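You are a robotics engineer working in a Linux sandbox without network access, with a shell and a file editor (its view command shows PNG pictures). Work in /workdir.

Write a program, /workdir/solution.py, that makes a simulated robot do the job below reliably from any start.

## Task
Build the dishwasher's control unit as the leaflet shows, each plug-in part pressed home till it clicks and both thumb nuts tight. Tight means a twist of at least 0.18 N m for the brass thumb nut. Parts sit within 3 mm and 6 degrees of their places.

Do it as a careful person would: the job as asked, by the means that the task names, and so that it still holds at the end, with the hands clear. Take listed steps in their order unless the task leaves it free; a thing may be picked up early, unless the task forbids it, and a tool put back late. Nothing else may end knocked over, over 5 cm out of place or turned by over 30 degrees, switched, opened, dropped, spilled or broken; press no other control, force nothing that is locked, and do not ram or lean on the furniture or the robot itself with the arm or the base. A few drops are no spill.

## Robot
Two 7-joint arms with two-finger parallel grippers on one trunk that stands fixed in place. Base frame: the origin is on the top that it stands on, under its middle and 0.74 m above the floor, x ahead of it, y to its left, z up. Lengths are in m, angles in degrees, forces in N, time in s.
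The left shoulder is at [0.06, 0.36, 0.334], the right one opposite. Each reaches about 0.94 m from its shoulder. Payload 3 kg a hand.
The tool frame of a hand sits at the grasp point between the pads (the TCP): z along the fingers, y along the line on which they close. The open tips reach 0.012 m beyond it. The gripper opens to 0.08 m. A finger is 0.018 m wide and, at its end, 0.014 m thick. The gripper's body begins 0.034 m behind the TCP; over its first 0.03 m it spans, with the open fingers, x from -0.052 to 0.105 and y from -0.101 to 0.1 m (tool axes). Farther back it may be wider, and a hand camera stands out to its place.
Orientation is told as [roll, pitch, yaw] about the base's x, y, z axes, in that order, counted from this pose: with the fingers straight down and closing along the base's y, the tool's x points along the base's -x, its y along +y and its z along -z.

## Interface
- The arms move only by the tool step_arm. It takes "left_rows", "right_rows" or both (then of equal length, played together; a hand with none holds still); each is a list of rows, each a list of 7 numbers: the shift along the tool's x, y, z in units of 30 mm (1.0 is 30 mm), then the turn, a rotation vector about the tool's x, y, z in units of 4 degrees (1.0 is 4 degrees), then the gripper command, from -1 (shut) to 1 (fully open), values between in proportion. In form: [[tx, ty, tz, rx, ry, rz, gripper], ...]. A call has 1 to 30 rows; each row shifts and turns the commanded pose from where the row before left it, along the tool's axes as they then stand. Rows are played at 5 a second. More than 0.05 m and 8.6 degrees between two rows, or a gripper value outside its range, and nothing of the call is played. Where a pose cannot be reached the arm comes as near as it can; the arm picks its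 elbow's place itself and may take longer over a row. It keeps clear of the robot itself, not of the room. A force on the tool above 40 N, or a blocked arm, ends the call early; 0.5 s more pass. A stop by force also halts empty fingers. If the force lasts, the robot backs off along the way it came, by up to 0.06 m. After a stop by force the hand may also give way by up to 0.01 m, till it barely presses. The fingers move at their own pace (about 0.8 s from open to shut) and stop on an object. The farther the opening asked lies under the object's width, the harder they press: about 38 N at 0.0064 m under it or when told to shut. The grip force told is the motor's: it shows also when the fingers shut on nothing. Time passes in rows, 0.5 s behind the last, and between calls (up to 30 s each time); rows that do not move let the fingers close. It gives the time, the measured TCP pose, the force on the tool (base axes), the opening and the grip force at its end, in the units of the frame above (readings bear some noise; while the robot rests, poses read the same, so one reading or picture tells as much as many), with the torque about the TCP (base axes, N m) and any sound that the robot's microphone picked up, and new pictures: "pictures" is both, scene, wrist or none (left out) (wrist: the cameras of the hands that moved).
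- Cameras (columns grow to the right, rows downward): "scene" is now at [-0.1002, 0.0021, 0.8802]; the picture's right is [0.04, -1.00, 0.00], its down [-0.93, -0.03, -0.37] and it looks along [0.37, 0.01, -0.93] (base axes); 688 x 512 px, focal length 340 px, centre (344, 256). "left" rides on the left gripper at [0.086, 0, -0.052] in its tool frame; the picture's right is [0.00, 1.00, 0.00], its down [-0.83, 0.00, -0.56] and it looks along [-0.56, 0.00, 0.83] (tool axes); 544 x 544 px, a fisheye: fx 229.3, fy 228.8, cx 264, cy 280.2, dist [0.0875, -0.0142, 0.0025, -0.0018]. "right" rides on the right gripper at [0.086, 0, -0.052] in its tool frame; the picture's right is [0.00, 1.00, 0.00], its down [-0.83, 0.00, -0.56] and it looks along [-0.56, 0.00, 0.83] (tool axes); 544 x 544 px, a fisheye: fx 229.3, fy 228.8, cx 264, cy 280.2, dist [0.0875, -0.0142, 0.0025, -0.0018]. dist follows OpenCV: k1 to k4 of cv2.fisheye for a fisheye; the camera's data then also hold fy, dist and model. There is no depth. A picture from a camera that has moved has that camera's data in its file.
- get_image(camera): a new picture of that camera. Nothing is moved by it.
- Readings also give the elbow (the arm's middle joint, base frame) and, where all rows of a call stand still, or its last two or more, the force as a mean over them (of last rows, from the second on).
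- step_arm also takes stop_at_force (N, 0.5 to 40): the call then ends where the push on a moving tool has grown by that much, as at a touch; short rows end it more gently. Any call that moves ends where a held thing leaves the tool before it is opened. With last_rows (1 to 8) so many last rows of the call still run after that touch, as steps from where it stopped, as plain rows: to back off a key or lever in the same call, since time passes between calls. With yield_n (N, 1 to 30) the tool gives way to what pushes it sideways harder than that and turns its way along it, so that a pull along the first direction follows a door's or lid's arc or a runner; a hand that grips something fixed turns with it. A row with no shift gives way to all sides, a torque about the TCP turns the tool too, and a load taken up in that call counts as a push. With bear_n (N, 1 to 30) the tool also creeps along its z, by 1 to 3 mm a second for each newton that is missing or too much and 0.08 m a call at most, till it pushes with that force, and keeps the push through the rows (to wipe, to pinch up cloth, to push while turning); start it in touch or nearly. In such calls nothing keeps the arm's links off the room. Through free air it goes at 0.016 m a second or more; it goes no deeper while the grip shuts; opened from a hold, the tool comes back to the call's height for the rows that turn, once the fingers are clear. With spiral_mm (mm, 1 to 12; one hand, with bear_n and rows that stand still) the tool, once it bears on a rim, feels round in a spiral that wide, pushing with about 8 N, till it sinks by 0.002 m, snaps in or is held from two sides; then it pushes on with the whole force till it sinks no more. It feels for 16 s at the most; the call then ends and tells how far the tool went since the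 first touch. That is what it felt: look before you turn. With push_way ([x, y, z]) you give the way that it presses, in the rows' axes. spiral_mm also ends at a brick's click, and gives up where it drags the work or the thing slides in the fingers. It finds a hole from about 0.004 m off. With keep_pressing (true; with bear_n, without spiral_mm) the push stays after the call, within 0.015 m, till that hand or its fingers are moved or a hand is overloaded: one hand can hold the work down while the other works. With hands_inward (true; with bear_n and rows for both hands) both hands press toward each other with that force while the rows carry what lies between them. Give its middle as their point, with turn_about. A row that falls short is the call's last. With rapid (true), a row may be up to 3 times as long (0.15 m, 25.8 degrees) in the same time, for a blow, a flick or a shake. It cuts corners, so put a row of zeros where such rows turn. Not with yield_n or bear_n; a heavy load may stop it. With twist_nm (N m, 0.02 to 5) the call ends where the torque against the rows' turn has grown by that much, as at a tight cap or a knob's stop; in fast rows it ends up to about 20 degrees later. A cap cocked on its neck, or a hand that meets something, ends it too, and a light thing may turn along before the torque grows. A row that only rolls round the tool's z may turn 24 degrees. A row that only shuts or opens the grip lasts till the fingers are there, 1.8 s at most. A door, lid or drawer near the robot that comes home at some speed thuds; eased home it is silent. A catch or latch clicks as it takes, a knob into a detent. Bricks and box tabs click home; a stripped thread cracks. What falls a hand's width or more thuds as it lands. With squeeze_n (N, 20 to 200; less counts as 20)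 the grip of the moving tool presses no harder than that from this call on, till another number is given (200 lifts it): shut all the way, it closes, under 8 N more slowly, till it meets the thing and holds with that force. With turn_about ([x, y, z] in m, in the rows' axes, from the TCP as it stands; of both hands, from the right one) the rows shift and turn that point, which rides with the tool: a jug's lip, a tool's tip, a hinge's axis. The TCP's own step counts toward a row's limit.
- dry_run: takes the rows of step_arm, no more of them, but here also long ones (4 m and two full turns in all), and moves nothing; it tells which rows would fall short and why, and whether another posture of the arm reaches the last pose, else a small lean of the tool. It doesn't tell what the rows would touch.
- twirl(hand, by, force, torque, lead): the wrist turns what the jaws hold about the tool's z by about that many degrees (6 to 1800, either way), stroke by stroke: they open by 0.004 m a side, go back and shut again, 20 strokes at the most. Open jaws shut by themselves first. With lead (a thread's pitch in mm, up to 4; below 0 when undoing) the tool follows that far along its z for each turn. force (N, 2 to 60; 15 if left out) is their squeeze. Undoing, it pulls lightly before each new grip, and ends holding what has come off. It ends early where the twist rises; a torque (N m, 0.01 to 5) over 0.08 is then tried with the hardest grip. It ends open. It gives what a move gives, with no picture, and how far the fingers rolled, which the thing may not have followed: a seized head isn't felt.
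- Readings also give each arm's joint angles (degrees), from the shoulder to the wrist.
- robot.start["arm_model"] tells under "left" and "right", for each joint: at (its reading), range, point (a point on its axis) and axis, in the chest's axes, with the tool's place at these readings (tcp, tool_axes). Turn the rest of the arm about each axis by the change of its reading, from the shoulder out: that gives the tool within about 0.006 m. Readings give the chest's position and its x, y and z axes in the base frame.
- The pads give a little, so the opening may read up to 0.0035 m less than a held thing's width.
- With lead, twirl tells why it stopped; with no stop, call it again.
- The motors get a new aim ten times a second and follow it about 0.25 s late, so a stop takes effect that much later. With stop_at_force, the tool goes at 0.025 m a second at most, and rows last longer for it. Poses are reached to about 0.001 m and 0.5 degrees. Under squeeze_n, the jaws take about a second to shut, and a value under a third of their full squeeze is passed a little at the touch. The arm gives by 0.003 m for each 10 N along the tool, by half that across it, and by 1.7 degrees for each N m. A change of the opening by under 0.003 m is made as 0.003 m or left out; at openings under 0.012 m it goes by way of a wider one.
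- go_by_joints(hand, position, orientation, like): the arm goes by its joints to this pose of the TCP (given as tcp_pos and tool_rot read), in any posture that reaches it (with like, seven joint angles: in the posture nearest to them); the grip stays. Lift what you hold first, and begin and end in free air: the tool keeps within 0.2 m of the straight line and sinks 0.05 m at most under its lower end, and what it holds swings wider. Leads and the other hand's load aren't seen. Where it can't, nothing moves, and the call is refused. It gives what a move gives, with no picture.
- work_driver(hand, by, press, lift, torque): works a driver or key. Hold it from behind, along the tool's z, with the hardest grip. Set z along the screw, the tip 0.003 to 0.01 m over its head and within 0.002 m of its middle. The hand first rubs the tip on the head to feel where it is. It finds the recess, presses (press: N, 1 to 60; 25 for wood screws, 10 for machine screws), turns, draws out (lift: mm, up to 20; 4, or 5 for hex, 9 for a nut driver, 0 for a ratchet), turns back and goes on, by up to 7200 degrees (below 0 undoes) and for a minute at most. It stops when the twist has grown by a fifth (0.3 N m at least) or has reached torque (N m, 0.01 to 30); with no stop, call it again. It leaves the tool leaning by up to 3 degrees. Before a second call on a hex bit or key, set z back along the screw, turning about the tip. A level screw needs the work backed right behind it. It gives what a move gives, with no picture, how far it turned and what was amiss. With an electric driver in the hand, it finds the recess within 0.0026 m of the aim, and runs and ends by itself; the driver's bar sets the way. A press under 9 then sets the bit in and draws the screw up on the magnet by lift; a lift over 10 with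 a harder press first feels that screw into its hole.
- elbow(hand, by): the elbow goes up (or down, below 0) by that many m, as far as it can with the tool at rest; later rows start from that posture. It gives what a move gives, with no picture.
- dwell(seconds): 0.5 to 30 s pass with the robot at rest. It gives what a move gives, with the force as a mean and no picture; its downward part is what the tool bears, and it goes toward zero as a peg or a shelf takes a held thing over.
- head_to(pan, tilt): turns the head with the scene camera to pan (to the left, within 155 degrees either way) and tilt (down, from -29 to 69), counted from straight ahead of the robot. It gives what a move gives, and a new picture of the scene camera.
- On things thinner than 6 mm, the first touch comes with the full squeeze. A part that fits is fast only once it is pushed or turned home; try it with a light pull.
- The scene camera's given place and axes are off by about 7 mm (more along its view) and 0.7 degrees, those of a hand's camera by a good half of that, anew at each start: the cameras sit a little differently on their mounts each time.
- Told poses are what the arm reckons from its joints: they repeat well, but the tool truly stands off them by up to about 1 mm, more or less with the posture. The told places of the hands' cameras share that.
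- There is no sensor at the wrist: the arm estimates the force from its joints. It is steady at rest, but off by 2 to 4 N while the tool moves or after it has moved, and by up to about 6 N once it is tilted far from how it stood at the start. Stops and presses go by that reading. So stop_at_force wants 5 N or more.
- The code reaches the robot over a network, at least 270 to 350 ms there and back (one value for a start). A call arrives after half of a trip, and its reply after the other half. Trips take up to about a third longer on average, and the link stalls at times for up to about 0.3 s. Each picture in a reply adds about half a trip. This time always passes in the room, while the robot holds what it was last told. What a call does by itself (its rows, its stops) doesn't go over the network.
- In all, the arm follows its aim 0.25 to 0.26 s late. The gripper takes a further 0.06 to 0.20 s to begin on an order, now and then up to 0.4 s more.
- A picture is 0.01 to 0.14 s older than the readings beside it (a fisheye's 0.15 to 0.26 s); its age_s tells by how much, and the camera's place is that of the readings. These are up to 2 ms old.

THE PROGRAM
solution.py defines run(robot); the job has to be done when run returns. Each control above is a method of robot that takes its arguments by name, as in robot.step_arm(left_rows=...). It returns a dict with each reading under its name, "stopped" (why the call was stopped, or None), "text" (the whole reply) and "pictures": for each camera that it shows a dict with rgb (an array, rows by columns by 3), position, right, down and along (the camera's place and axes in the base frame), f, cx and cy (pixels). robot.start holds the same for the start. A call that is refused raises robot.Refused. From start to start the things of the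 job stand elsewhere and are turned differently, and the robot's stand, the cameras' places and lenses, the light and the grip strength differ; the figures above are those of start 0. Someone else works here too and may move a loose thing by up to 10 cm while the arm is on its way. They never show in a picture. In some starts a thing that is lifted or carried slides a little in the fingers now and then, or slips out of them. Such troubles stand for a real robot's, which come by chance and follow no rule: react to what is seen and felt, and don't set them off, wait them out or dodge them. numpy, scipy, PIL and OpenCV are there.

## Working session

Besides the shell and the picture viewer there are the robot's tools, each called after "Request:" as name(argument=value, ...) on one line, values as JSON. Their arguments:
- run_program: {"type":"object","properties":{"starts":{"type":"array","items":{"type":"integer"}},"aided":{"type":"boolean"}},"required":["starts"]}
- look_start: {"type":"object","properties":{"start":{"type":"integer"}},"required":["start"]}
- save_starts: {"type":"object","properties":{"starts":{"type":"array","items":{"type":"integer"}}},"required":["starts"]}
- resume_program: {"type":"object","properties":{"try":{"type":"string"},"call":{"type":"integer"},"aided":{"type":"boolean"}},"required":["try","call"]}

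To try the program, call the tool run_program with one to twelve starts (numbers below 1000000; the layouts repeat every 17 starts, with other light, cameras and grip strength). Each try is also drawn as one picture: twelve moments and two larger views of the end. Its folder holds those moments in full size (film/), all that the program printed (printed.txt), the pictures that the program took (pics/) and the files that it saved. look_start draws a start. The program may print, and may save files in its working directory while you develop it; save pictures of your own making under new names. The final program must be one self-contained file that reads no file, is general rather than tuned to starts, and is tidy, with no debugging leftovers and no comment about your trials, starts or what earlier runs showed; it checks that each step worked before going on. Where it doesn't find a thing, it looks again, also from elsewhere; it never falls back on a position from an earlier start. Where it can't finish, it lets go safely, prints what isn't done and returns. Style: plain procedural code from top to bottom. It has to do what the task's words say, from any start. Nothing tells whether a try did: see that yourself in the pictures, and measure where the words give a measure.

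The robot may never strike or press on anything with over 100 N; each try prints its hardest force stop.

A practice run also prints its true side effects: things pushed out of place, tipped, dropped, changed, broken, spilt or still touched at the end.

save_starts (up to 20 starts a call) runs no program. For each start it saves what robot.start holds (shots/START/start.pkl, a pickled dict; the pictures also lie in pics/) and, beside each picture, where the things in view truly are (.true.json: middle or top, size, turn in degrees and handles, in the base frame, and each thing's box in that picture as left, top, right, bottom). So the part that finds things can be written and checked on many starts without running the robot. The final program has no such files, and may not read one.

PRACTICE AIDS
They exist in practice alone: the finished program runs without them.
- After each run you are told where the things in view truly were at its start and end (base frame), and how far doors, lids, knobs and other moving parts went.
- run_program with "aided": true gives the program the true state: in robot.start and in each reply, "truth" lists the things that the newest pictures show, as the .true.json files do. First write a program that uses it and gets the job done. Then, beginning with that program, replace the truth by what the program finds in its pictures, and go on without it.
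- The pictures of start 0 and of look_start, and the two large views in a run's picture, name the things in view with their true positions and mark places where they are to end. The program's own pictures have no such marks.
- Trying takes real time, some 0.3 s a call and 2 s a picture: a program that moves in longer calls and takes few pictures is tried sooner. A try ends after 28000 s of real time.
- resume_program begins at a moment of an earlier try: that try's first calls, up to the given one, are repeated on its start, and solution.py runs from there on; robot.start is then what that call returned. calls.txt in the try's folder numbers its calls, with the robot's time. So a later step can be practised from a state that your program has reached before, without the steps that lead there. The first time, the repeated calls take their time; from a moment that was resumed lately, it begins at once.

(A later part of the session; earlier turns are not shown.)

```bash
cd /workdir && cat src/55_board.py src/60_parts.py
```

```text
# ---------------------------------------------------------------- finding the board and the leaflet

# Bright dots on the board, in mm: its vias, and the four contacts in each socket.
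VIAS = [(13.0, 64.9), (9.4, 58.8), (75.3, 64.5), (57.4, 40.4), (53.9, 25.8), (-64.0, 34.3), (-40.3, 33.7),
        (-28.7, 30.4), (-94.0, 28.4), (-43.2, 20.6), (-19.1, 23.0), (18.1, 23.6), (-47.7, 9.7), (-57.6, 5.7),
        (-96.1, 3.5), (-3.8, 4.8), (57.1, -3.1), (47.8, -7.0), (2.4, -23.1), (39.7, -29.4), (-19.0, -33.1),
        (10.8, -42.5), (3.3, -48.0), (-62.5, -49.5), (46.9, -54.3), (41.5, -57.9), (41.3, -63.0), (44.2, -68.6),
        (97.6, -37.1), (100.0, -50.1), (-74.6, -28.8)]
CONTACTS = {"buzzer": (3.2, 3.4), "capacitor": (4.0, 4.4), "program module": (3.4, 10.8), "small relay": (4.4, 6.9),
            "heater relay": (6.2, 7.9), "yellow fuse": (2.8, 6.8), "red fuse": (2.8, 6.8),
            "blue jumper": (3.2, 5.4), "white jumper": (3.2, 5.4)}
DOTS = np.array([(u, v, BOARD_TOP / MM) for u, v in VIAS + [
    (u + du, v + dv) for kind, (a, b) in CONTACTS.items() for u, v in KINDS[kind]["seats"]
    for du in (-a, a) for dv in (-b, b)]]) * MM
WORK_AREA = ((-0.26, 0.78), (-0.7, 0.7))


def table_grid(area, step, height):
    xs, ys = np.arange(*area[0], step), np.arange(*area[1], step)
    return lattice(xs, ys, [height]).reshape(len(xs), len(ys), 3)


def sharpness(picture, points):
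    """How much a picture counts at these points: more where it is near and looks down steeply."""
    way = camera(picture)[0] - points
    return sees(picture, points) * way[..., 2] / norm(way) ** 3


def green_patch(pictures):
    """Where the green circuit board lies, but for a half turn; None if it isn't seen."""
    step = 3 * MM
    grid = table_grid(WORK_AREA, step, BOARD_TOP)
    colours = np.array([sample(picture["light"], project(picture, grid)) for picture in pictures])
    weights = np.array([sharpness(picture, grid) for picture in pictures])
    green = weighted_median(colours[..., 1] - colours[..., ::2].max(-1), weights) * weights.any(0)
    green = np.clip(green - np.median(green[green > -0.1]), 0, 0.3).astype(np.float32)
    middle = grid.reshape(-1, 3)[blur(green, 0.06 / step).argmax()] * [1, 1, 0]
    inside = lattice(np.linspace(-0.111, 0.111, 24), np.linspace(-0.076, 0.076, 18), [0])
    border = inside[(abs(inside[:, :2]) > [0.11, 0.075]).any(1)]

    def contrast(spots):
        inner, outer = (sample(green, (spread(spots, border * scale) - grid[0, 0])[..., 1::-1] / step)
                        for scale in ([1, 1, 1], [1.07, 1.11, 1]))
        return (inner - outer).mean(1)

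    spots = middle + lattice(np.arange(-0.04, 0.041, 0.005), np.arange(-0.04, 0.041, 0.005), np.arange(0, 180, 3.0))
    spot, score = best_of(contrast, spots[contrast(spots).argmax()], [0.003, 0.003, 1.5], 2)
    return spot if score > 0.07 else None


def find_dots(picture, spot, reach, slack):
    """Matches the board's dots, first as a whole within reach, then each within slack.

    Gives how well they match, which of them were found, and their pixels."""
    step = 0.4 * MM
    grid = table_grid([(-size - 2 * reach - slack, size + 2 * reach + slack) for size in (0.105, 0.075)], step, BOARD_TOP)
    places = spread(spot[None], grid.reshape(-1, 3)).reshape(grid.shape)
    flat = sample(picture["light"], project(picture, places))[..., 0]
    bright = blur(flat, 2.2) - blur(flat, 4.0)
    capped = np.clip(bright, -0.05, 0.08)
    shown = np.flatnonzero(sees(picture, spread(spot[None], DOTS)[0]))
    far, near, warps = round(reach / step), round(slack / step) + 1, int(reach / 0.003)
    best, cells = -np.inf, None
    for stretch, twist in 0.012 * lattice(*[np.arange(-warps, warps + 1)] * 2):
        warped = DOTS[shown, :2] @ [[1 + stretch, twist], [-twist, 1 + stretch]]
        centres = np.round((warped - grid[0, 0, :2]) / step).astype(int)
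        votes = sum((capped[i - far:i + far + 1, j - far:j + far + 1] for i, j in centres), np.zeros((1, 1)))
        if votes.max() > best:
            best, cells = votes.max(), centres + np.unravel_index(votes.argmax(), votes.shape) - far
    found, points = [], []
    for k, (a, b) in zip(shown, cells):
        w = bright[a - near:a + near + 1, b - near:b + near + 1]
        i, j = np.unravel_index(w.argmax(), w.shape)
        if 0 < min(i, j) and max(i, j) < 2 * near and w[i, j] > 0.03:
            fine = [(v[0] - v[2]) / (2 * (v[0] + v[2] - 2 * v[1]) - 1e-9)
                    for v in (w[i - 1:i + 2, j], w[i, j - 1:j + 2])]
            found.append(k)
            points.append(grid[a + i - near, b + j - near] + np.r_[fine, 0] * step)
    return best, np.array(found, int), project(picture, spread(spot[None], np.reshape(points, (-1, 3)))[0])


def right_way_round(pictures, spot):
    return max((spot, spot + [0, 0, 180]), key=lambda s: sum(find_dots(p, s, 0.016, 0.001)[0] for p in pictures))


def calibrate(pictures, spot):
    """Finds together where the board lies and how both cameras sit. Tells whether the dots agree."""
    spot = right_way_round(pictures[::2], spot)
    x = np.r_[world["mount"]["left"], world["mount"]["right"], spot / [MM, MM, 1]]
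    for reach, slack, scale in ((0.018, 0.002, 1.0), (0.006, 0.002, 0.6), (0.002, 0.0012, 0.4)):
        matches = [find_dots(picture, spot, reach, slack)[1:] for picture in pictures]

        def misses(x):
            dots = spread(x[None, 12:] * [MM, MM, 1], DOTS)[0]
            return np.concatenate([(project(p, dots[k], x[6 * HANDS.index(p["hand"]):][:6]) - pixels).ravel()
                                   for p, (k, pixels) in zip(pictures, matches)] + [x[:12] * 0.05])

        fit = least_squares(misses, x, loss="cauchy", f_scale=scale, max_nfev=30)
        x, spot = fit.x, fit.x[12:] * [MM, MM, 1]
        world["mount"] = {"left": x[:6], "right": x[6:12]}
    world["board"] = spot
    world["dev"] = (np.median(abs(fit.fun)), [len(m[0]) for m in matches])
    return np.mean(abs(fit.fun) < 1) > 0.7 and len(fit.fun) > 40 * len(pictures)


def locate_board(picture, spot, reach=0.004):
    """The board's spot as this one picture shows it near the given one, or None."""
    for slack in (0.002, 0.0012):
        _, k, pixels = find_dots(picture, spot, reach, slack)
        if len(k) < 10:
            return None
        fit = least_squares(lambda x: (project(picture, spread(x[None] * [MM, MM, 1], DOTS[k])[0]) - pixels).ravel(),
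                            spot / [MM, MM, 1], loss="cauchy", f_scale=0.7)
        spot, reach = fit.x * [MM, MM, 1], 0.001
    good = (norm(fit.fun.reshape(-1, 2)) < 1.3).sum()
    return spot if good >= max(9, 0.55 * len(k)) else None


def find_leaflet(pictures):
    """Where the leaflet stands: its white margin has to be brighter than what lies just outside."""
    length, width = LEAFLET_SIZE
    along, across = np.linspace(0.08, 0.92, 7), np.linspace(-0.44, 0.44, 8)

    def outline(gap):
        flat = [(a * length, s * (width / 2 + gap)) for a in along for s in (-1, 1)]
        flat += [(x, a * width) for a in across for x in (-gap, length + gap)]
        return np.c_[flat, np.zeros(len(flat))] @ turn(1, -LEAFLET_SLOPE).T

    def contrast(spots, gap):
        inner, outer, total = spread(spots, outline(-gap)), spread(spots, outline(gap)), 0
        front = apply(turn(2, spots[:, 2]) @ turn(1, -LEAFLET_SLOPE), UP)
        for picture in pictures:
            grey, a, b = picture["light"][..., 1], project(picture, inner), project(picture, outer)
            facing = np.einsum("ni,ni->n", camera(picture)[0] - spots * [1, 1, 0], front) > 0.05
            rise = np.clip(sample(grey, a) - sample(grey, b), -0.4, 0.4)
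            total = total + facing * (rise * sample(open_view(picture), a) * sample(open_view(picture), b)).sum(1)
        return total

    ranges, bearings, yaws = lattice(np.arange(0.3, 0.7, 0.014), np.arange(-70, 70, 1.8), np.arange(-45, 46, 4.5)).T
    spots = np.c_[ranges * np.cos(np.radians(bearings)), ranges * np.sin(np.radians(bearings)), bearings + yaws]
    rough = [best_of(lambda s: contrast(s, 0.007), spot, [0.006, 0.006, 2], 2)
             for spot in spots[np.argsort(-contrast(spots, 0.016))[:12]]]
    spot, score = best_of(lambda s: contrast(s, 0.003), max(rough, key=lambda r: r[1])[0], [0.002, 0.002, 0.5], 2)
    world["dev"] = score
    return spot if score > 15 else None


# ---------------------------------------------------------------- finding the parts

# The ways a part can rest, by which of its axes is upright.
RESTS = {"standing": EYE, "lying": turn(1, 90), "on edge": turn(0, 90)}


def outline(kind, eyes):
    """Short stretches of a body's edges in its own frame, as seen from each eye.

    Gives their middles, their half lengths as vectors and whether they are in sight."""
    half = size_of(kind) / 2
    if KINDS[kind]["round"]:
        bearing = np.arctan2(eyes[:, 1:2], eyes[:, :1])
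        grazing = np.arccos(np.minimum(half[0] / np.maximum(norm(eyes[:, :2]), 1e-6), 1))[:, None]
        rim, side = np.tile(np.arange(12) * np.pi / 6, 2), np.repeat([-1, 1], 3)
        angle = bearing + np.c_[np.broadcast_to(rim, (len(eyes), 24)), side * grazing]
        level = np.r_[np.repeat([-1, 1], 12), np.tile([-2 / 3, 0, 2 / 3], 2)]
        radial = np.stack([np.cos(angle), np.sin(angle), 0 * angle], -1)
        stretch = np.cross(UP, radial) * half[0] * np.pi / 12
        stretch[:, 24:] = UP * half[2] / 3
        shown = (level[:24] * eyes[:, 2:] > half[2]) | (np.cos(rim) > np.cos(grazing))
        return radial * half[0] + level[:, None] * half[2] * UP, stretch, np.c_[shown, np.tile(grazing > 0, 6)]
    edges = [(np.roll([t, a, b], i), EYE[i]) for i in range(3) for a in (-1, 1) for b in (-1, 1) for t in (-0.6, 0, 0.6)]
    middles, ways = np.array(edges).transpose(1, 0, 2)
    shown = ((middles * eyes[:, None] > half) & (abs(middles) == 1)).any(-1)
    return middles * half, ways * half * 0.3, shown


def edge_evidence(kind, p, R, picture, blur_px=1.0):
    """For each pose: how strongly the picture shows the part's edges, summed and as a mean."""
    eye = camera(picture)[0]
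    middles, stretches, shown = outline(kind, np.einsum("nji,nj->ni", R, eye - p))
    keep = shown.any(0)
    middles = p[:, None] + middles[..., keep, :] @ R.transpose(0, 2, 1)
    centre = project(picture, middles)
    along = project(picture, middles + stretches[..., keep, :] @ R.transpose(0, 2, 1)) - centre
    length = norm(along) + 1e-6
    across = along[..., ::-1] * [blur_px, -blur_px] / length[..., None]
    rise = sum(sample(picture["light"], centre + t * along + across) - sample(picture["light"], centre + t * along - across)
               for t in (-0.5, 0.5)) / 2
    weight = shown[:, keep] * length * sample(open_view(picture), centre)
    total = (np.log1p(norm(rise) / 0.12) * weight).sum(1)
    return total, weight.sum(1)


def tint(picture, p, R, half):
    """The colour of what fills this box, against the table round it (log of the ratio)."""
    inside = p + (lattice(*[[-0.6, 0, 0.6]] * 3) * half) @ R.T
    ring = p * [1, 1, 0] + apply(turn(2, np.arange(0, 360, 9)), [norm(half) + 0.016, 0, 0])
    inside, ring = inside[sees(picture, inside)], ring[sees(picture, ring)]
    if len(inside) < 14 or len(ring) < 10:
        return None
    body, table = (sample(picture["light"], project(picture, points)) for points in (inside, ring))
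    split = np.array([[1, -1, 0], [0, -1, 1], [1 / 3, 1 / 3, 1 / 3]]).T
    return np.median(body @ split, 0) - np.median(table @ split, 0)


def edge_map(pictures, grid):
    """Sharp edges on which the pictures agree in this level, as vectors of twice their angle."""
    total, weights = 0, 0
    for picture in pictures:
        flat = sample(picture["light"], project(picture, grid))
        fine = blur(flat, 0.7) - blur(flat, 3)
        gx, gy = (cv2.Sobel(fine, -1, *way, scale=1 / 8) for way in ((0, 1), (1, 0)))
        xx, xy, yy = (np.einsum("ijk,ijk->ij", a, b) for a, b in ((gx, gx), (gx, gy), (gy, gy)))
        weight = cv2.resize(sharpness(picture, grid[::3, ::3]), xx.shape[::-1])
        total, weights = total + np.dstack([xx - yy, 2 * xy]) * (weight / (xx + yy + 0.03 ** 2))[..., None], weights + weight
    return (total / (weights[..., None] + 1.5)).astype(np.float32)


def likely_spots(kind, rest, pictures, area, maps):
    """The spots where the outline of the part's upper face shows best, each with how well."""
    step = 2 * MM
    half = abs(RESTS[rest]) @ size_of(kind) / 2
    upright_round = KINDS[kind]["round"] and rest == "standing"
    level = round(half[2] * (1 if KINDS[kind]["round"] and not upright_round else 2) / 0.007) * 0.007
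    grid = table_grid(area, step, level)
    if level not in maps:
        maps[level] = edge_map(pictures, grid)
    edges = maps[level]
    angles = np.repeat([0, 90, 180, 270], 4) + np.tile([-33, -11, 11, 33], 4)
    rim = apply(turn(2, angles), [1, 0, 0])
    if not upright_round:
        angles, rim = np.repeat([0, 90, 180, 270], 4), rim / abs(rim).max(1)[:, None]
    best, yaws = np.zeros(edges.shape[:2], np.float32), np.zeros(edges.shape[:2])
    for yaw in [0] if upright_round else range(0, 180, 12):
        sides = np.zeros((4,) + best.shape, np.float32)
        for k, (point, angle) in enumerate(zip(rim * half @ turn(2, yaw).T / step, np.radians(2 * (angles + yaw)))):
            across = edges @ np.float32([np.cos(angle), np.sin(angle)])
            sides[k // 4] += cv2.warpAffine(across, np.array([[1, 0, -point[1]], [0, 1, -point[0]]]), best.shape[::-1])
        score = np.sqrt(np.maximum(sides / 4, 0)).mean(0) ** 2
        yaws[score > best], best = yaw, np.maximum(best, score)
    peaks = (best == cv2.dilate(best, np.ones((11, 11)))) & (best > 0.08)
    spots = np.c_[grid[peaks][:, :2], yaws[peaks], best[peaks]][np.argsort(-best[peaks])]
    return spots[distances(np.c_[spots[:, :2], 0 * spots[:, 0]] + 0.005 * UP, np.r_[STAND, furnishings()]).min(1) > 0.002]


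def resting(kind, rest, spots):
    """The poses of a part that rests on the table in this way at each spot."""
    height = (abs(rest) @ size_of(kind))[2] / 2 + PLATE[2] * (kind == "guard")
    return np.c_[spots[:, :2], np.full(len(spots), height)], turn(2, spots[:, 2]) @ rest


def clearest(pictures, p, count):
    weights = np.array([sharpness(picture, p[None])[0] for picture in pictures])
    return [pictures[i] for i in np.argsort(-weights)[:count] if weights[i] > 0.25 * weights.max()]


def colour_miss(kind, p, R, pictures):
    """How far the colour there is from the part's, in units of its usual scatter."""
    tints = [t for t in (tint(picture, p, R, size_of(kind) / 2) for picture in pictures) if t is not None]
    usual = np.array(KINDS[kind]["tint"])
    scatter = np.r_[np.full(2, 0.07 + 0.16 * norm(usual[:2])), 0.6 if kind == "buzzer" else 0.35]
    return norm((np.median(tints, 0) - usual) / scatter) if tints else 9.0


def fit_spot(kind, rest, spot, pictures, reach=0.003):
    """Shifts and turns a resting part till its edges fit best. Gives the spot and their mean strength."""
    def strength(spots, blur_px=1.0):
        sums, lengths = np.sum([edge_evidence(kind, *resting(kind, rest, spots), picture, blur_px)
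                                for picture in pictures], 0)
        return sums / (lengths + 5)

    turning = 0 if KINDS[kind]["round"] and abs(rest[2, 2]) > 0.5 else 1
    shifts = np.arange(-reach, reach + 1e-6, 0.0015)
    spots = spot + lattice(shifts, shifts, np.arange(-8, 9, 4) if turning else [0])
    return best_of(strength, spots[strength(spots, 1.6).argmax()], [0.0006, 0.0006, 2 * turning], 3)


def top_evidence(kind, p, R, picture, others):
    """How well the picture shows the place of the part's top, and how much it looks like the top (0 to 1)."""
    mark, half = KINDS[kind]["mark"], size_of(kind) / 2
    rows = np.linspace(-0.4, 0.4, 5) * half[0] * (not mark["proud"] and not KINDS[kind]["round"])
    on, left, right = (p + lattice(rows, np.multiply(places, MM), [half[2] + mark["proud"] * MM]) @ R.T for places in (
        np.r_[mark["on"], np.negative(mark["on"])], mark["off"], np.negative(mark["off"])))
    eye = camera(picture)[0]
    way = eye - on.mean(0)
    quality = (0.7 if mark["proud"] else way @ R[:, 2] / norm(way)) / norm(way)
    body = placed(shape_of(kind)[:1 if mark["proud"] else 0], p, R)
    if not sees(picture, on).all() or hidden(eye, on, np.r_[others, body]).any():
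        return 0.0, 0.0
    shifts = np.array([-1, 0, 1])[:, None, None] * MM * R[:, 1]
    on, left, right = (sample(picture["light"], project(picture, points + shifts)).mean(1) @ mark["gain"]
                       for points in (on, left, right))
    return np.clip((quality - 1.7) / 2, 0, 1), mark["base"] + (on - np.maximum(left, right)).max()


def spot_of(part):
    """A part's pose as a spot on the table and the way it rests there."""
    return np.r_[part["p"][:2], 0], part["R"]


def sightings(kinds, rests, pictures, area):
    """Where parts of these kinds seem to be, the best first, as (merit, kind, p, R)."""
    found, maps = [], {}
    for kind in kinds:
        for rest in rests(kind):
            for *spot, match in likely_spots(kind, rest, pictures, area, maps)[:90 if kind == "capacitor" else 20]:
                (p,), (R,) = resting(kind, RESTS[rest], np.array([spot]))
                best = clearest(pictures, p, 6)
                miss = colour_miss(kind, p, R, best)
                if miss < 3.5 and match + 0.1 * (kind == "capacitor") > 0.2 + 0.04 * miss:
                    spot, strength = fit_spot(kind, RESTS[rest], np.array(spot), best[:4], 0.0045)
                    (p,), (R,) = resting(kind, RESTS[rest], spot[None])
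                    found.append((match + 0.4 * strength - 0.1 * miss + 0.2 * (kind == "capacitor"), kind, p, R))
    return sorted((f for f in found if f[0] > 0.8), key=lambda f: -f[0])


def adopt(found, since):
    """Gives the sightings to the parts that are missing, unless something else is known to be there."""
    for merit, kind, p, R in found:
        part = next((part for part in world["parts"] if part["kind"] == kind and part["state"] == "missing"), None)
        if part is not None and clearance(placed(shape_of(kind, 0), p, R), np.r_[part_solids(), furnishings()]) > -0.007:
            part.update(state="loose", p=p, R=R, margin=3.0, top_known=KINDS[kind]["mark"] is None, since=since)
            part.setdefault("home", p)


def read_top(part, pictures):
    """Settles which way the part's top points, as far as the pictures tell.

    Gives the possible poses, the likeliest first."""
    kind, (spot, rest) = part["kind"], spot_of(part)
    near = [picture for picture in pictures if norm(camera(picture)[0] - part["p"]) < 0.3]
    near = clearest(near, part["p"], 6) if near else []
    others, options = np.r_[part_solids(part), furnishings()], []
    for quarter in (0,) if KINDS[kind]["round"] else (0, 90):
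        fitted, strength = fit_spot(kind, rest, spot + [0, 0, quarter], near or clearest(pictures, part["p"], 4))
        alone = [resting(kind, rest, fit_spot(kind, rest, fitted, [picture], 0.0015)[0][None]) for picture in near]
        (p,), (R,) = resting(kind, rest, fitted[None])
        for flip in (EYE, turn(1, 180)):
            seen, likeness = np.reshape([top_evidence(kind, q[0], S[0] @ flip, picture, others)
                                         for picture, (q, S) in zip(near, alone)], (-1, 2)).T
            marked = seen @ (likeness.clip(0, 1) - 0.5)
            options.append(dict(score=2.5 * strength + marked, marked=marked, seen=seen.sum(), p=p, R=R @ flip))
    options.sort(key=lambda option: -option["score"])
    best, second = options[:2]
    part.update(p=best["p"], R=best["R"], top_known=best["marked"] > 0.3 and best["score"] - second["score"] > 0.35)
    return options
```

```bash
cd /workdir && cat src/65_looking.py src/70_planning.py; cat t5.py fake.py dev.py
```

```text
# ---------------------------------------------------------------- looking round and keeping track

# For the left camera, mirrored for the right: the place looked at (x, y), the yaw and the dip of the view.
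SURVEY = ((0.52, 0.42, 0, 80), (0.56, 0.14, 0, 75), (0.36, 0.02, -90, 85), (0.3, 0.25, -45, 88),
          (0.13, 0.08, -110, 85), (-0.02, 0.14, -110, 80), (0.27, 0.47, 60, 85))
# Distance, dip and yaw of the views of the board that show how a camera sits.
BOARD_VIEWS = ((0.26, 85, -45), (0.19, 62, -130), (0.19, 62, -45), (0.19, 62, 40), (0.2, 88, 0))
SIDE = {"left": 1, "right": -1}
NEARBY_YAWS = np.array([0, -15, 15, -30, 30])
ALL_YAWS = np.arange(0, 360, 30)
AS_DELIVERED = {kind: ["standing"] if kind in ("buzzer", "heater relay", "spacer", "guard", "thumb nut") else ["lying"]
                for kind in KINDS}


def any_rest(kind):
    return ["standing"] if kind == "guard" else list(RESTS)[:2 if KINDS[kind]["round"] else 3]


def loose_parts():
    return [part for part in world["parts"] if part["state"] == "loose"]


def pictures_since(number):
    return [picture for picture in world["pictures"] if picture["number"] >= number]


def loads():
    """The solids of what the hands hold."""
    held = [placed(placed(shape_of(load[0]), *load[1:]), *tcp(hand)) for hand, load in world["load"].items() if load]
    return np.concatenate(held + [TABLE[:0]])


def in_plain_sight(part, picture):
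    corners = part["p"] + (lattice(*[[-0.4, 0.4]] * 3) * size_of(part["kind"])) @ part["R"].T
    others = np.r_[part_solids(part), furnishings(), loads()]
    return sees(picture, corners).all() and not hidden(camera(picture)[0], corners, others).any()


def look(hand):
    """Takes a picture, and marks the parts as missing that it should show but doesn't."""
    picture = take_picture(hand)
    picture["number"] = world["taken"]
    world.update(taken=world["taken"] + 1, pictures=world["pictures"][-29:] + [picture])
    for part in loose_parts():
        if norm(camera(picture)[0] - part["p"]) < 0.33 and in_plain_sight(part, picture):
            spot, rest = spot_of(part)
            if fit_spot(part["kind"], rest, spot, [picture])[1] < 0.8:
                part["state"] = "missing"
    return picture


def look_at(target, ranges, dips, yaws, hands=HANDS):
    """Takes a camera to where it sees the target, and gives its picture; None if there is no such place."""
    for hand, q in viewpoint(target, ranges, dips, yaws, hands)[:8]:
        if travel(hand, q):
            return look(hand)
    return None


def survey(shift=0.0):
    """Pictures of the whole table from above."""
    first = world["taken"]
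    for hand in sorted(HANDS, key=lambda hand: hand != world["active"]):
        for x, y, yaw, dip in SURVEY:
            look_at(np.array([x + shift, SIDE[hand] * (y + shift), 0]), (0.4, 0.43, 0.46), (dip, dip - 10),
                    SIDE[hand] * (yaw + NEARBY_YAWS), (hand,))
    return pictures_since(first)


def look_around(centre, distance, hands=HANDS):
    """Pictures of one place from above and from three sides."""
    first = world["taken"]
    for yaw in (-100, 0, 100):
        look_at(centre * [1, 1, 0], (distance, distance + 0.05), (72, 85, 60), yaw + 1.5 * NEARBY_YAWS, hands)
    return pictures_since(first)


def set_board(spot):
    """Notes where the board lies, and with it the parts on it."""
    (p0, R0), (p1, R1) = flat_pose(world["board"]), flat_pose(spot)
    for part in world["parts"]:
        if part["state"] == "fitted":
            part.update(p=p1 + R1 @ R0.T @ (part["p"] - p0), R=R1 @ R0.T @ part["R"])
    world["board"] = spot


def find_board_again(hands=HANDS):
    for distance in (0.28, 0.36):
        pictures = look_around(on_board([0, 0, 0]), distance, hands)
        patch = green_patch(pictures) if pictures else None
        if patch is not None:
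            patch[2] = world["board"][2] + (patch[2] - world["board"][2] + 90) % 180 - 90
        for start in [world["board"]] + ([] if patch is None else [patch, patch + [0, 0, 180]]):
            for picture in pictures:
                spot = locate_board(picture, start, 0.012)
                if spot is not None:
                    set_board(spot)
                    return True
    return False


def take_stock():
    """Finds the leaflet, the board and the parts, and how the cameras sit. Tells whether it can go on."""
    for shift in (0, 0.04, -0.04):
        first = world["taken"]
        world["leaflet"] = None
        pictures = survey(shift)
        leaflet = find_leaflet(pictures)
        world.update(leaflet=leaflet, board=np.zeros(3))
        board = None if leaflet is None else green_patch(pictures)
        if board is None:
            continue
        world["board"] = board
        for hand in sorted(HANDS, key=lambda hand: hand != world["active"]):
            for distance, dip, yaw in BOARD_VIEWS:
                look_at(on_board([0, 0, BOARD_TOP]), distance + np.array([0, 0.03, 0.06]),
                        (dip, dip + (10 if dip < 80 else -10)), SIDE[hand] * (yaw + NEARBY_YAWS), (hand,))
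        if calibrate(pictures_since(first)[len(pictures):], board):
            world["leaflet"] = None
            again = find_leaflet(pictures)
            world["leaflet"] = leaflet if again is None else again
            adopt(sightings(KINDS, AS_DELIVERED.get, pictures_since(first), WORK_AREA), first)
            return True
    return False


def find_missing():
    """Looks for the parts that are missing: round where they were, then on the whole table."""
    def missing():
        return [part for part in world["parts"] if part["state"] == "missing"]

    for distance in (0.24, 0.3):
        for part in missing():
            if part["state"] == "missing" and "p" in part:
                first = world["taken"]
                pictures = look_around(part["p"], distance)
                area = [(x - 0.6 * distance - 0.03, x + 0.6 * distance + 0.03) for x in part["p"][:2]]
                if pictures:
                    adopt(sightings({part["kind"] for part in missing()}, any_rest, pictures, area), first)
    for shift in (0.03, -0.03):
        if missing():
            first = world["taken"]
            adopt(sightings({part["kind"] for part in missing()}, any_rest, survey(shift), WORK_AREA), first)
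    return not missing()


def inspect(part):
    """Looks at a part from more sides till it is clear which way its top points."""
    viewed = []
    for _ in range(5):
        options = read_top(part, pictures_since(part["since"]))
        if part["top_known"] or part["state"] != "loose":
            break
        picture = None
        for option in sorted(options, key=lambda option: option["seen"] > 0.8):
            top = option["R"][:, 2]
            if picture is None and top[2] > -0.7 and not any(top @ way > 0.7 for way in viewed):
                viewed.append(top)
                dips, yaws = ((65, 80), ALL_YAWS) if top[2] > 0.7 else ((42, 52, 62), heading(-top) + 1.5 * NEARBY_YAWS)
                picture = look_at(part["p"], (0.14, 0.17, 0.21), dips, yaws)
        if picture is None or part["state"] != "loose":
            break
    part["top_known"] = True


# ---------------------------------------------------------------- planning grasps

HOVER = 0.065
PAD = lattice(np.linspace(-8, 8, 9), [0], np.linspace(-5, 11, 9)) * MM


def is_upright(part):
    return part["R"][2, 2] > 0.7 or (KINDS[part["kind"]]["mark"] is None and part["R"][2, 2] < -0.7)


def lowest(solids):
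    return (solids[..., 2] - (abs(axes_of(solids)[..., 2, :]) * solids[..., 3:6]).sum(-1) - solids[..., 15]).min(-1)


def grips(kind, rest, tipping, straight):
    """Ways to hold a part that rests as given, with the fingers closing along y, the best first.

    The part is to be tipped about y by that angle before it is set down.
    Gives their costs and the tool's poses from the part's middle."""
    half = abs(rest) @ size_of(kind) / 2
    upright_round = KINDS[kind]["round"] and abs(rest[2, 2]) > 0.7
    if tipping:
        ways = lattice(np.array([-35, -32, -29]) + 90 * (tipping < 0), np.arange(-18, 19, 1.5), np.arange(-6, 30))
    else:
        ways = lattice([0] if straight else [0, -12, 12, -24, 24, 40], [0] if upright_round else np.arange(-12, 13, 3),
                       np.arange(-6, 32, 1.5))
    p, R = np.c_[ways[:, 1], 0 * ways[:, 1], ways[:, 2]] * MM, tool(0, ways[:, 0])
    hand, tipped = hand_solids(2 * half[1]), turn(1, tipping)
    over_table = np.minimum(lowest(placed(hand, p, R)) + half[2],
                            lowest(placed(hand, p @ tipped.T, tipped @ R)) + (abs(tipped) @ half)[2])
    face = half.copy()
    if KINDS[kind]["round"] and abs(rest[1, 2]) < 0.7:
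        face[0 if upright_round else 2] = 0.005
    pads = p[:, None] + PAD @ R.transpose(0, 2, 1)
    touching = (abs(pads) <= face + 1e-5).all(-1)
    cover = touching.mean(1) / np.minimum(face[::2] / 0.009, 1).prod()
    middle = (pads * touching[..., None]).sum(1) / np.maximum(touching.sum(1), 1)[:, None]
    cost = 4 * np.maximum(0.8 - cover, 0) + 300 * np.maximum(0.003 - over_table, 0)
    cost += 20 * abs(p[:, 0]) if tipping else 80 * abs(p[:, 0]) + 80 * abs(middle[:, 0]) + abs(ways[:, 0]) / 16
    cost += 3 * (half[2] - p[:, 2])
    good = np.flatnonzero((cover > 0.25) & (over_table > 0.0012))
    good = good[clearance(placed(PALM, p[good], R[good]), placed(shape_of(kind), np.zeros(3), rest)) > 0.003]
    good = good[np.argsort(cost[good])][:12 if tipping else 260]
    return cost[good], p[good], R[good]


def crowding(shape, p, R, fixed, wanted):
    """The cost of the hand's standing at each pose, for how near it comes to things."""
    near = fixed[1:][distances(p[::len(p) // 50 + 1], fixed[1:]).min(0) < 0.2]
    gaps = np.concatenate([clearance(placed(shape, p[i:i + 500], R[i:i + 500]), near) for i in range(0, len(p), 500)])
    return 3 * np.maximum(1 - gaps / wanted, 0) ** 2 + 1000 * (gaps < 0)


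def way_in(hand, p, R, shape, fixed, rise, upward=False):
    """How the tool gets straight down to a pose: the cost, and the posture to start from; or None."""
    low = None if any(hand == h and norm(p - q) < 0.012 and norm(spin_of(R.T @ S)) < 14 for h, q, S in world["barred"]) \
        else stance(hand, p, R, fixed)
    slants = [UP] if upward else [UP, -R[:, 2], UP - R[:, 0] * [1, 1, 0], UP + R[:, 0] * [1, 1, 0]]
    for extra, way in enumerate(slants if low else []):
        line = p + np.linspace(0, rise, 9)[:, None] * way / max(way[2], 0.5)
        gaps = clearance(placed(shape, line, R), fixed[1:])
        if gaps.min() > 0 and gaps[-1] > 0.008:
            high = stance(hand, line[-1], R, fixed, low[0])
            if high and abs(high[0] - low[0]).max() < 32:
                return (low[1] + strain(high[0])) / 3 + 0.3 * extra, high[0]
    return None


def transfers(part, tipping, goals, final):
    """Plans for moving a part to one of the goals, the best first.

    goals(rest) gives rows of x, y, z, yaw and cost for the part as it rests in the grip's frame."""
    kind, plans = part["kind"], []
    if KINDS[kind]["round"] and abs(part["R"][2, 2]) > 0.7:
        classes = [(turn(0, 180 * (part["R"][2, 2] < 0)), np.arange(0, 360, 15))]
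    else:
        yaws = heading(part["R"][:, abs(part["R"][2]).argmin()]) + np.arange(0, 360, 90)
        classes = [(turn(2, -yaw) @ part["R"], np.array([yaw])) for yaw in yaws]
    for rest, yaws in classes:
        width, ending = (abs(rest) @ size_of(kind))[1], turn(1, tipping) @ rest
        onto_side = rest[2, 2] < -0.7 and abs(ending[2, 0]) > 0.7
        if tipping and not (is_upright(dict(part, R=ending)) or onto_side):
            continue
        costs, offsets, tilts = grips(kind, rest, tipping, final and (KINDS[kind]["round"] or kind == "guard"))
        if not len(costs):
            continue
        targets = goals(ending)
        grip, yaw = lattice(np.arange(len(costs)), np.arange(len(yaws))).T
        p, R = part["p"] + apply(turn(2, yaws[yaw]), offsets[grip]), turn(2, yaws[yaw]) @ tilts[grip]
        frames_ = turn(2, targets[:, 3]) @ turn(1, tipping)
        for hand in HANDS:
            fixed = surroundings(hand, skip=part)
            gaps = np.minimum(width + np.array([0.016, 0.008]), FULL_OPENING)
            taking = np.array([crowding(hand_solids(gap), p, R, fixed, 0.008) for gap in gaps]) + [[0], [0.8]]
            letting_go = hand_solids(width + (0.004 if final else 0.01))
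            if final:
                all_p = (targets[:, :3] + np.einsum("tij,gj->gti", frames_, offsets)).reshape(-1, 3)
                all_R = (frames_ @ tilts[:, None]).reshape(-1, 3, 3)
                room = crowding(letting_go, all_p, all_R, fixed, 0.004).reshape(len(costs), -1) + targets[:, 4]
            rough = costs[grip] + taking.min(0) + (room.min(1)[grip] if final else 0)
            bound, endings = np.inf, {}
            for i in np.argsort(rough)[:50]:
                if rough[i] > min(bound, 100):
                    break
                gap = gaps[taking[:, i].argmin()]
                down = way_in(hand, p[i], R[i], hand_solids(gap), fixed, HOVER)
                if down is None:
                    continue
                if grip[i] not in endings:
                    q, S = targets[:, :3] + frames_ @ offsets[grip[i]], frames_ @ tilts[grip[i]]
                    cost = room[grip[i]] if final else crowding(letting_go, q, S, fixed, 0.02) + targets[:, 4]
                    ways = [(j, way_in(hand, q[j], S[j], letting_go, fixed, rise_for(kind, final), True))
                            for j in np.argsort(cost)[:24] if cost[j] < 100]
                    endings[grip[i]] = [(cost[j] + way[0], j, way[1]) for j, way in ways if way]
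                for cost, j, q in endings[grip[i]]:
                    total = costs[grip[i]] + taking[:, i].min() + down[0] + cost + abs(q - down[1]).max() / 250
                    total += 0.3 * (hand != world["active"])
                    bound = min(bound, total - (0.3 if final else 1.5))
                    plans.append(dict(
                        cost=total, hand=hand, width=width, gap=gap, final=final, grasp=(p[i], R[i]), before=down[1],
                        load=(kind, -tilts[grip[i]].T @ offsets[grip[i]], tilts[grip[i]].T @ rest), after=q,
                        goal=(targets[j, :3], turn(2, targets[j, 3]) @ ending)))
    return sorted(plans, key=lambda plan: plan["cost"])


def rise_for(kind, final):
    """How far above its goal a part is brought before it is lowered."""
    on_stud = final and kind in ("spacer", "guard", "thumb nut")
    return STUD_TOP + 0.022 - LEVELS.get(kind, BOARD_TOP) if on_stud else HOVER


def plan_fitting(part, seat):
    kind = part["kind"]
    p, _ = seat_pose(kind, seat)

    def goals(rest):
        yaws = np.arange(0, 360, 15) if KINDS[kind]["round"] else np.array([0, 180]) - heading(rest[:, 0])
        return np.array([[*p, world["board"][2] + yaw, 0] for yaw in yaws])

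    return next(iter(transfers(part, 0, goals, True)), None) if is_upright(part) else None


def free_spots(part):
    """Places between the things on the table with room for a part, each with its cost."""
    corners = on_board(lattice([-0.14, 0.14], [-0.085, 0.085], [0]))
    known = np.r_[corners, [[0, 0, 0]], [other["home"] for other in world["parts"] if "home" in other]]
    hull = cv2.convexHull(known[:, :2].astype(np.float32))
    spots = np.r_[[part["p"] * [1, 1, 0]], table_grid(WORK_AREA, 0.025, 0).reshape(-1, 3)]
    spots = spots[[cv2.pointPolygonTest(hull, (float(x), float(y)), True) > -0.005 for x, y, _ in spots]]
    room = distances(spots + 0.01 * UP, np.r_[STAND, furnishings(), part_solids(part)]).min(1)
    spots, room = spots[room > 0.038], room[room > 0.038]
    cost = 2 * norm(spots - part["p"]) + 2 * norm(spots - corners.mean(0)) + 25 * np.maximum(0.075 - room, 0)
    cost += 15 * np.maximum(0.16 - distances(spots + 0.05 * UP, STAND).min(1), 0)
    order = np.argsort(cost)[:150]
    return spots[order], cost[order]


def plan_staging(part, seat, depth):
    """A plan that sets the part down where it can be fitted from, in at most depth such moves."""
    spots, costs = free_spots(part)

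    def goals(rest):
        i, yaw = lattice(np.arange(len(spots)), ALL_YAWS).T
        return np.c_[spots[i, :2], np.full(len(i), resting(part["kind"], rest, spots[:1])[0][0, 2]), yaw, costs[i]]

    for tippings in ([0],) if is_upright(part) else ([90, -90], [0])[:depth]:
        plans = sorted((plan for tipping in tippings for plan in transfers(part, tipping, goals, False)),
                       key=lambda plan: plan["cost"])
        for plan in plans[:40:5]:
            was = part["p"], part["R"]
            part["p"], part["R"] = plan["goal"]
            onward = plan_fitting(part, seat) if is_upright(part) else depth > 1 and plan_staging(part, seat, depth - 1)
            part["p"], part["R"] = was
            if onward:
                return plan
    return None


def plan_move(part, seat):
    return plan_fitting(part, seat) or plan_staging(part, seat, 2) or plan_staging(part, seat, 3)


"plan the whole job offline on the layouts"
exec(open('dev.py').read())
import json
NAMES={'round buzzer':'buzzer','capacitor can':'capacitor','program module':'program module','small relay':'small relay','heater relay':'heater relay','yellow fuse plug':'yellow fuse','red fuse plug':'red fuse','blue jumper':'blue jumper','white jumper':'white jumper','spacer post':'spacer','splash guard':'guard','brass thumb nut':'thumb nut'}
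LEAF={0:.08,1:-.02,2:.03,3:-.02,4:.08,5:.08,6:0,7:-.02,8:-.02,9:.08,10:-.02,11:-.02,12:-.02,13:-.01,14:-.08,15:-.02}
from fake import Fake
def setup(n):
    fresh();f=Fake(globals(),n);T=[]
    for x in sum([json.load(open(p))['things'] for p in glob.glob(f'shots/{n}/pics/*.true.json')],[]):
        if not any(x['centre']==y['centre'] for y in T): T.append(x)
    world.update(robot=f,told=dict(f.start),grip={h:1.0 for h in HANDS},barred=[],leaflet=np.array([.519,LEAF[n],0] if n<16 else [.381,.067,45]))
    for h in HANDS: world['told'].update(f.put(h,PARKED))
    world['aim']={h:tcp(h) for h in HANDS}
    for x in T:
        c=np.array(x['centre'])
        if 'board' in x['name']: world['board']=np.r_[c[:2],x['yaw']]
        elif x['name'] in NAMES:
            k=NAMES[x['name']];rest=turn(1,90 if 'jumper' in k else -90) if x['tilt']>45 else EYE
            (p,),(R,)=resting(k,rest,np.array([[*c[:2],x['yaw']]]))
            if 'jumper' in k: p=p-R[:,2]*.0045
            world['parts'].append(dict(kind=k,p=p,R=R,margin=1.5,state='loose',home=p))
if __name__=='__main__':
  for n in map(int,sys.argv[1:]):
    setup(n);t=time.time();out=[]
    for k in KINDS:
        for seat in KINDS[k]['seats']:
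            pt=next((p for p in loose_parts() if p['kind']==k),None)
            if pt is None:
                p,R=seat_pose(k,seat);world['parts'].append(dict(kind=k,p=p,R=R,margin=.3,state='fitted'));continue
            txt=k[:3]+':'
            for _ in range(5):
                pl=plan_move(pt,seat)
                if pl is None: txt+='FAIL';pt['p'],pt['R']=seat_pose(k,seat);break
                h=pl['hand'];ok=travel(h,pl['before']);pt['state']='held';world['load'][h]=pl['load'];world['told'][h+'_grip_width']=pl['width']
                world['robot'].t[h+'_grip_width']=pl['width']
                ok2=swing(h,pl['after']);world['load'][h]=None;pt['state']='loose'
                txt+='%s%s%.1f%s%s '%(h[0],'F' if pl['final'] else 'T' if abs((pl['goal'][1].T@UP)@(pt['R'].T@UP))<.5 else 'M',pl['cost'],'' if ok else '!a','' if ok2 else '!b')
                pt['p'],pt['R']=pl['goal']
                if pl['final']: break
            pt.update(state='fitted',margin=.3);out.append(txt.strip())
    print(n,round(time.time()-t),'s',' | '.join(out),flush=True)
"kinematic stand-in for the robot, to catch bugs offline"
import pickle,numpy as np
class Fake:
    class Refused(Exception): pass
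    def __init__(s,g,n):
        s.g=g;s.start=pickle.load(open(f'/workdir/shots/{n}/start.pkl','rb'));s.t={k:v for k,v in s.start.items() if k!='pictures'};s.n=0
    def put(s,h,q):
        g=s.g;p,R=g['frames'](h,q)[6];s.t[h+'_joint angles']=list(q);s.t[h+'_tcp_pos']=list(p);s.t[h+'_tool_rot']=list(g['Rotation'].from_matrix(R@g['DOWNWARD']).as_euler('xyz',degrees=True));s.n+=1
        return dict(s.t,pictures={})
    def go_by_joints(s,hand,position,orientation,like):
        s.t['time_s']+=1.5+abs(np.array(like)-s.t[hand+'_joint angles']).max()/42;return s.put(hand,np.array(like))
    def step_arm(s,left_rows=None,right_rows=None,**k):
        g=s.g;h='left' if left_rows else 'right';q=np.array(s.t[h+'_joint angles']);p,R=g['frames'](h,q)[6]
        for r in left_rows or right_rows:
            p=p+R@r[:3]*.03;R=R@g['spin'](np.array(r[3:6])*4);Q=g['postures'](h,p,R);s.t[h+'_grip_width']=(r[6]+1)*.04;s.t['time_s']+=.2
            if len(Q): q=Q[g['norm'](Q-q).argmin()]
        return s.put(h,q)
    def get_image(s,camera): return dict(pictures={camera:None})
"load the sources and a logged run"
import pickle,glob,time,sys
for f in sorted(glob.glob('/workdir/src/*.py')): exec(compile(open(f).read(),f,'exec'))
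import vis
np.set_printoptions(precision=3,suppress=True,linewidth=220)
SETS=[0,18,36,58,81,101]
def fresh():
    world.clear();world.update(parts=[],board=None,leaflet=None,load={h:None for h in HANDS},mount={h:np.zeros(6) for h in HANDS},active='left')
def load(s,run='006'):
    fresh()
    D=pickle.load(open(f'/workdir/runs/{run}_start{s}/log.pkl','rb'))
    for l in D['log']: l['p']=picture_from(l['pic'],l['hand'],l['q'],l['w']);l['p']['tag']=l['tag']
    D['by']=lambda t:[l['p'] for l in D['log'] if l['tag'].startswith(t)]
    return D
def rgb(light): return vis.gain(np.maximum(np.exp(light)-8,0))
```

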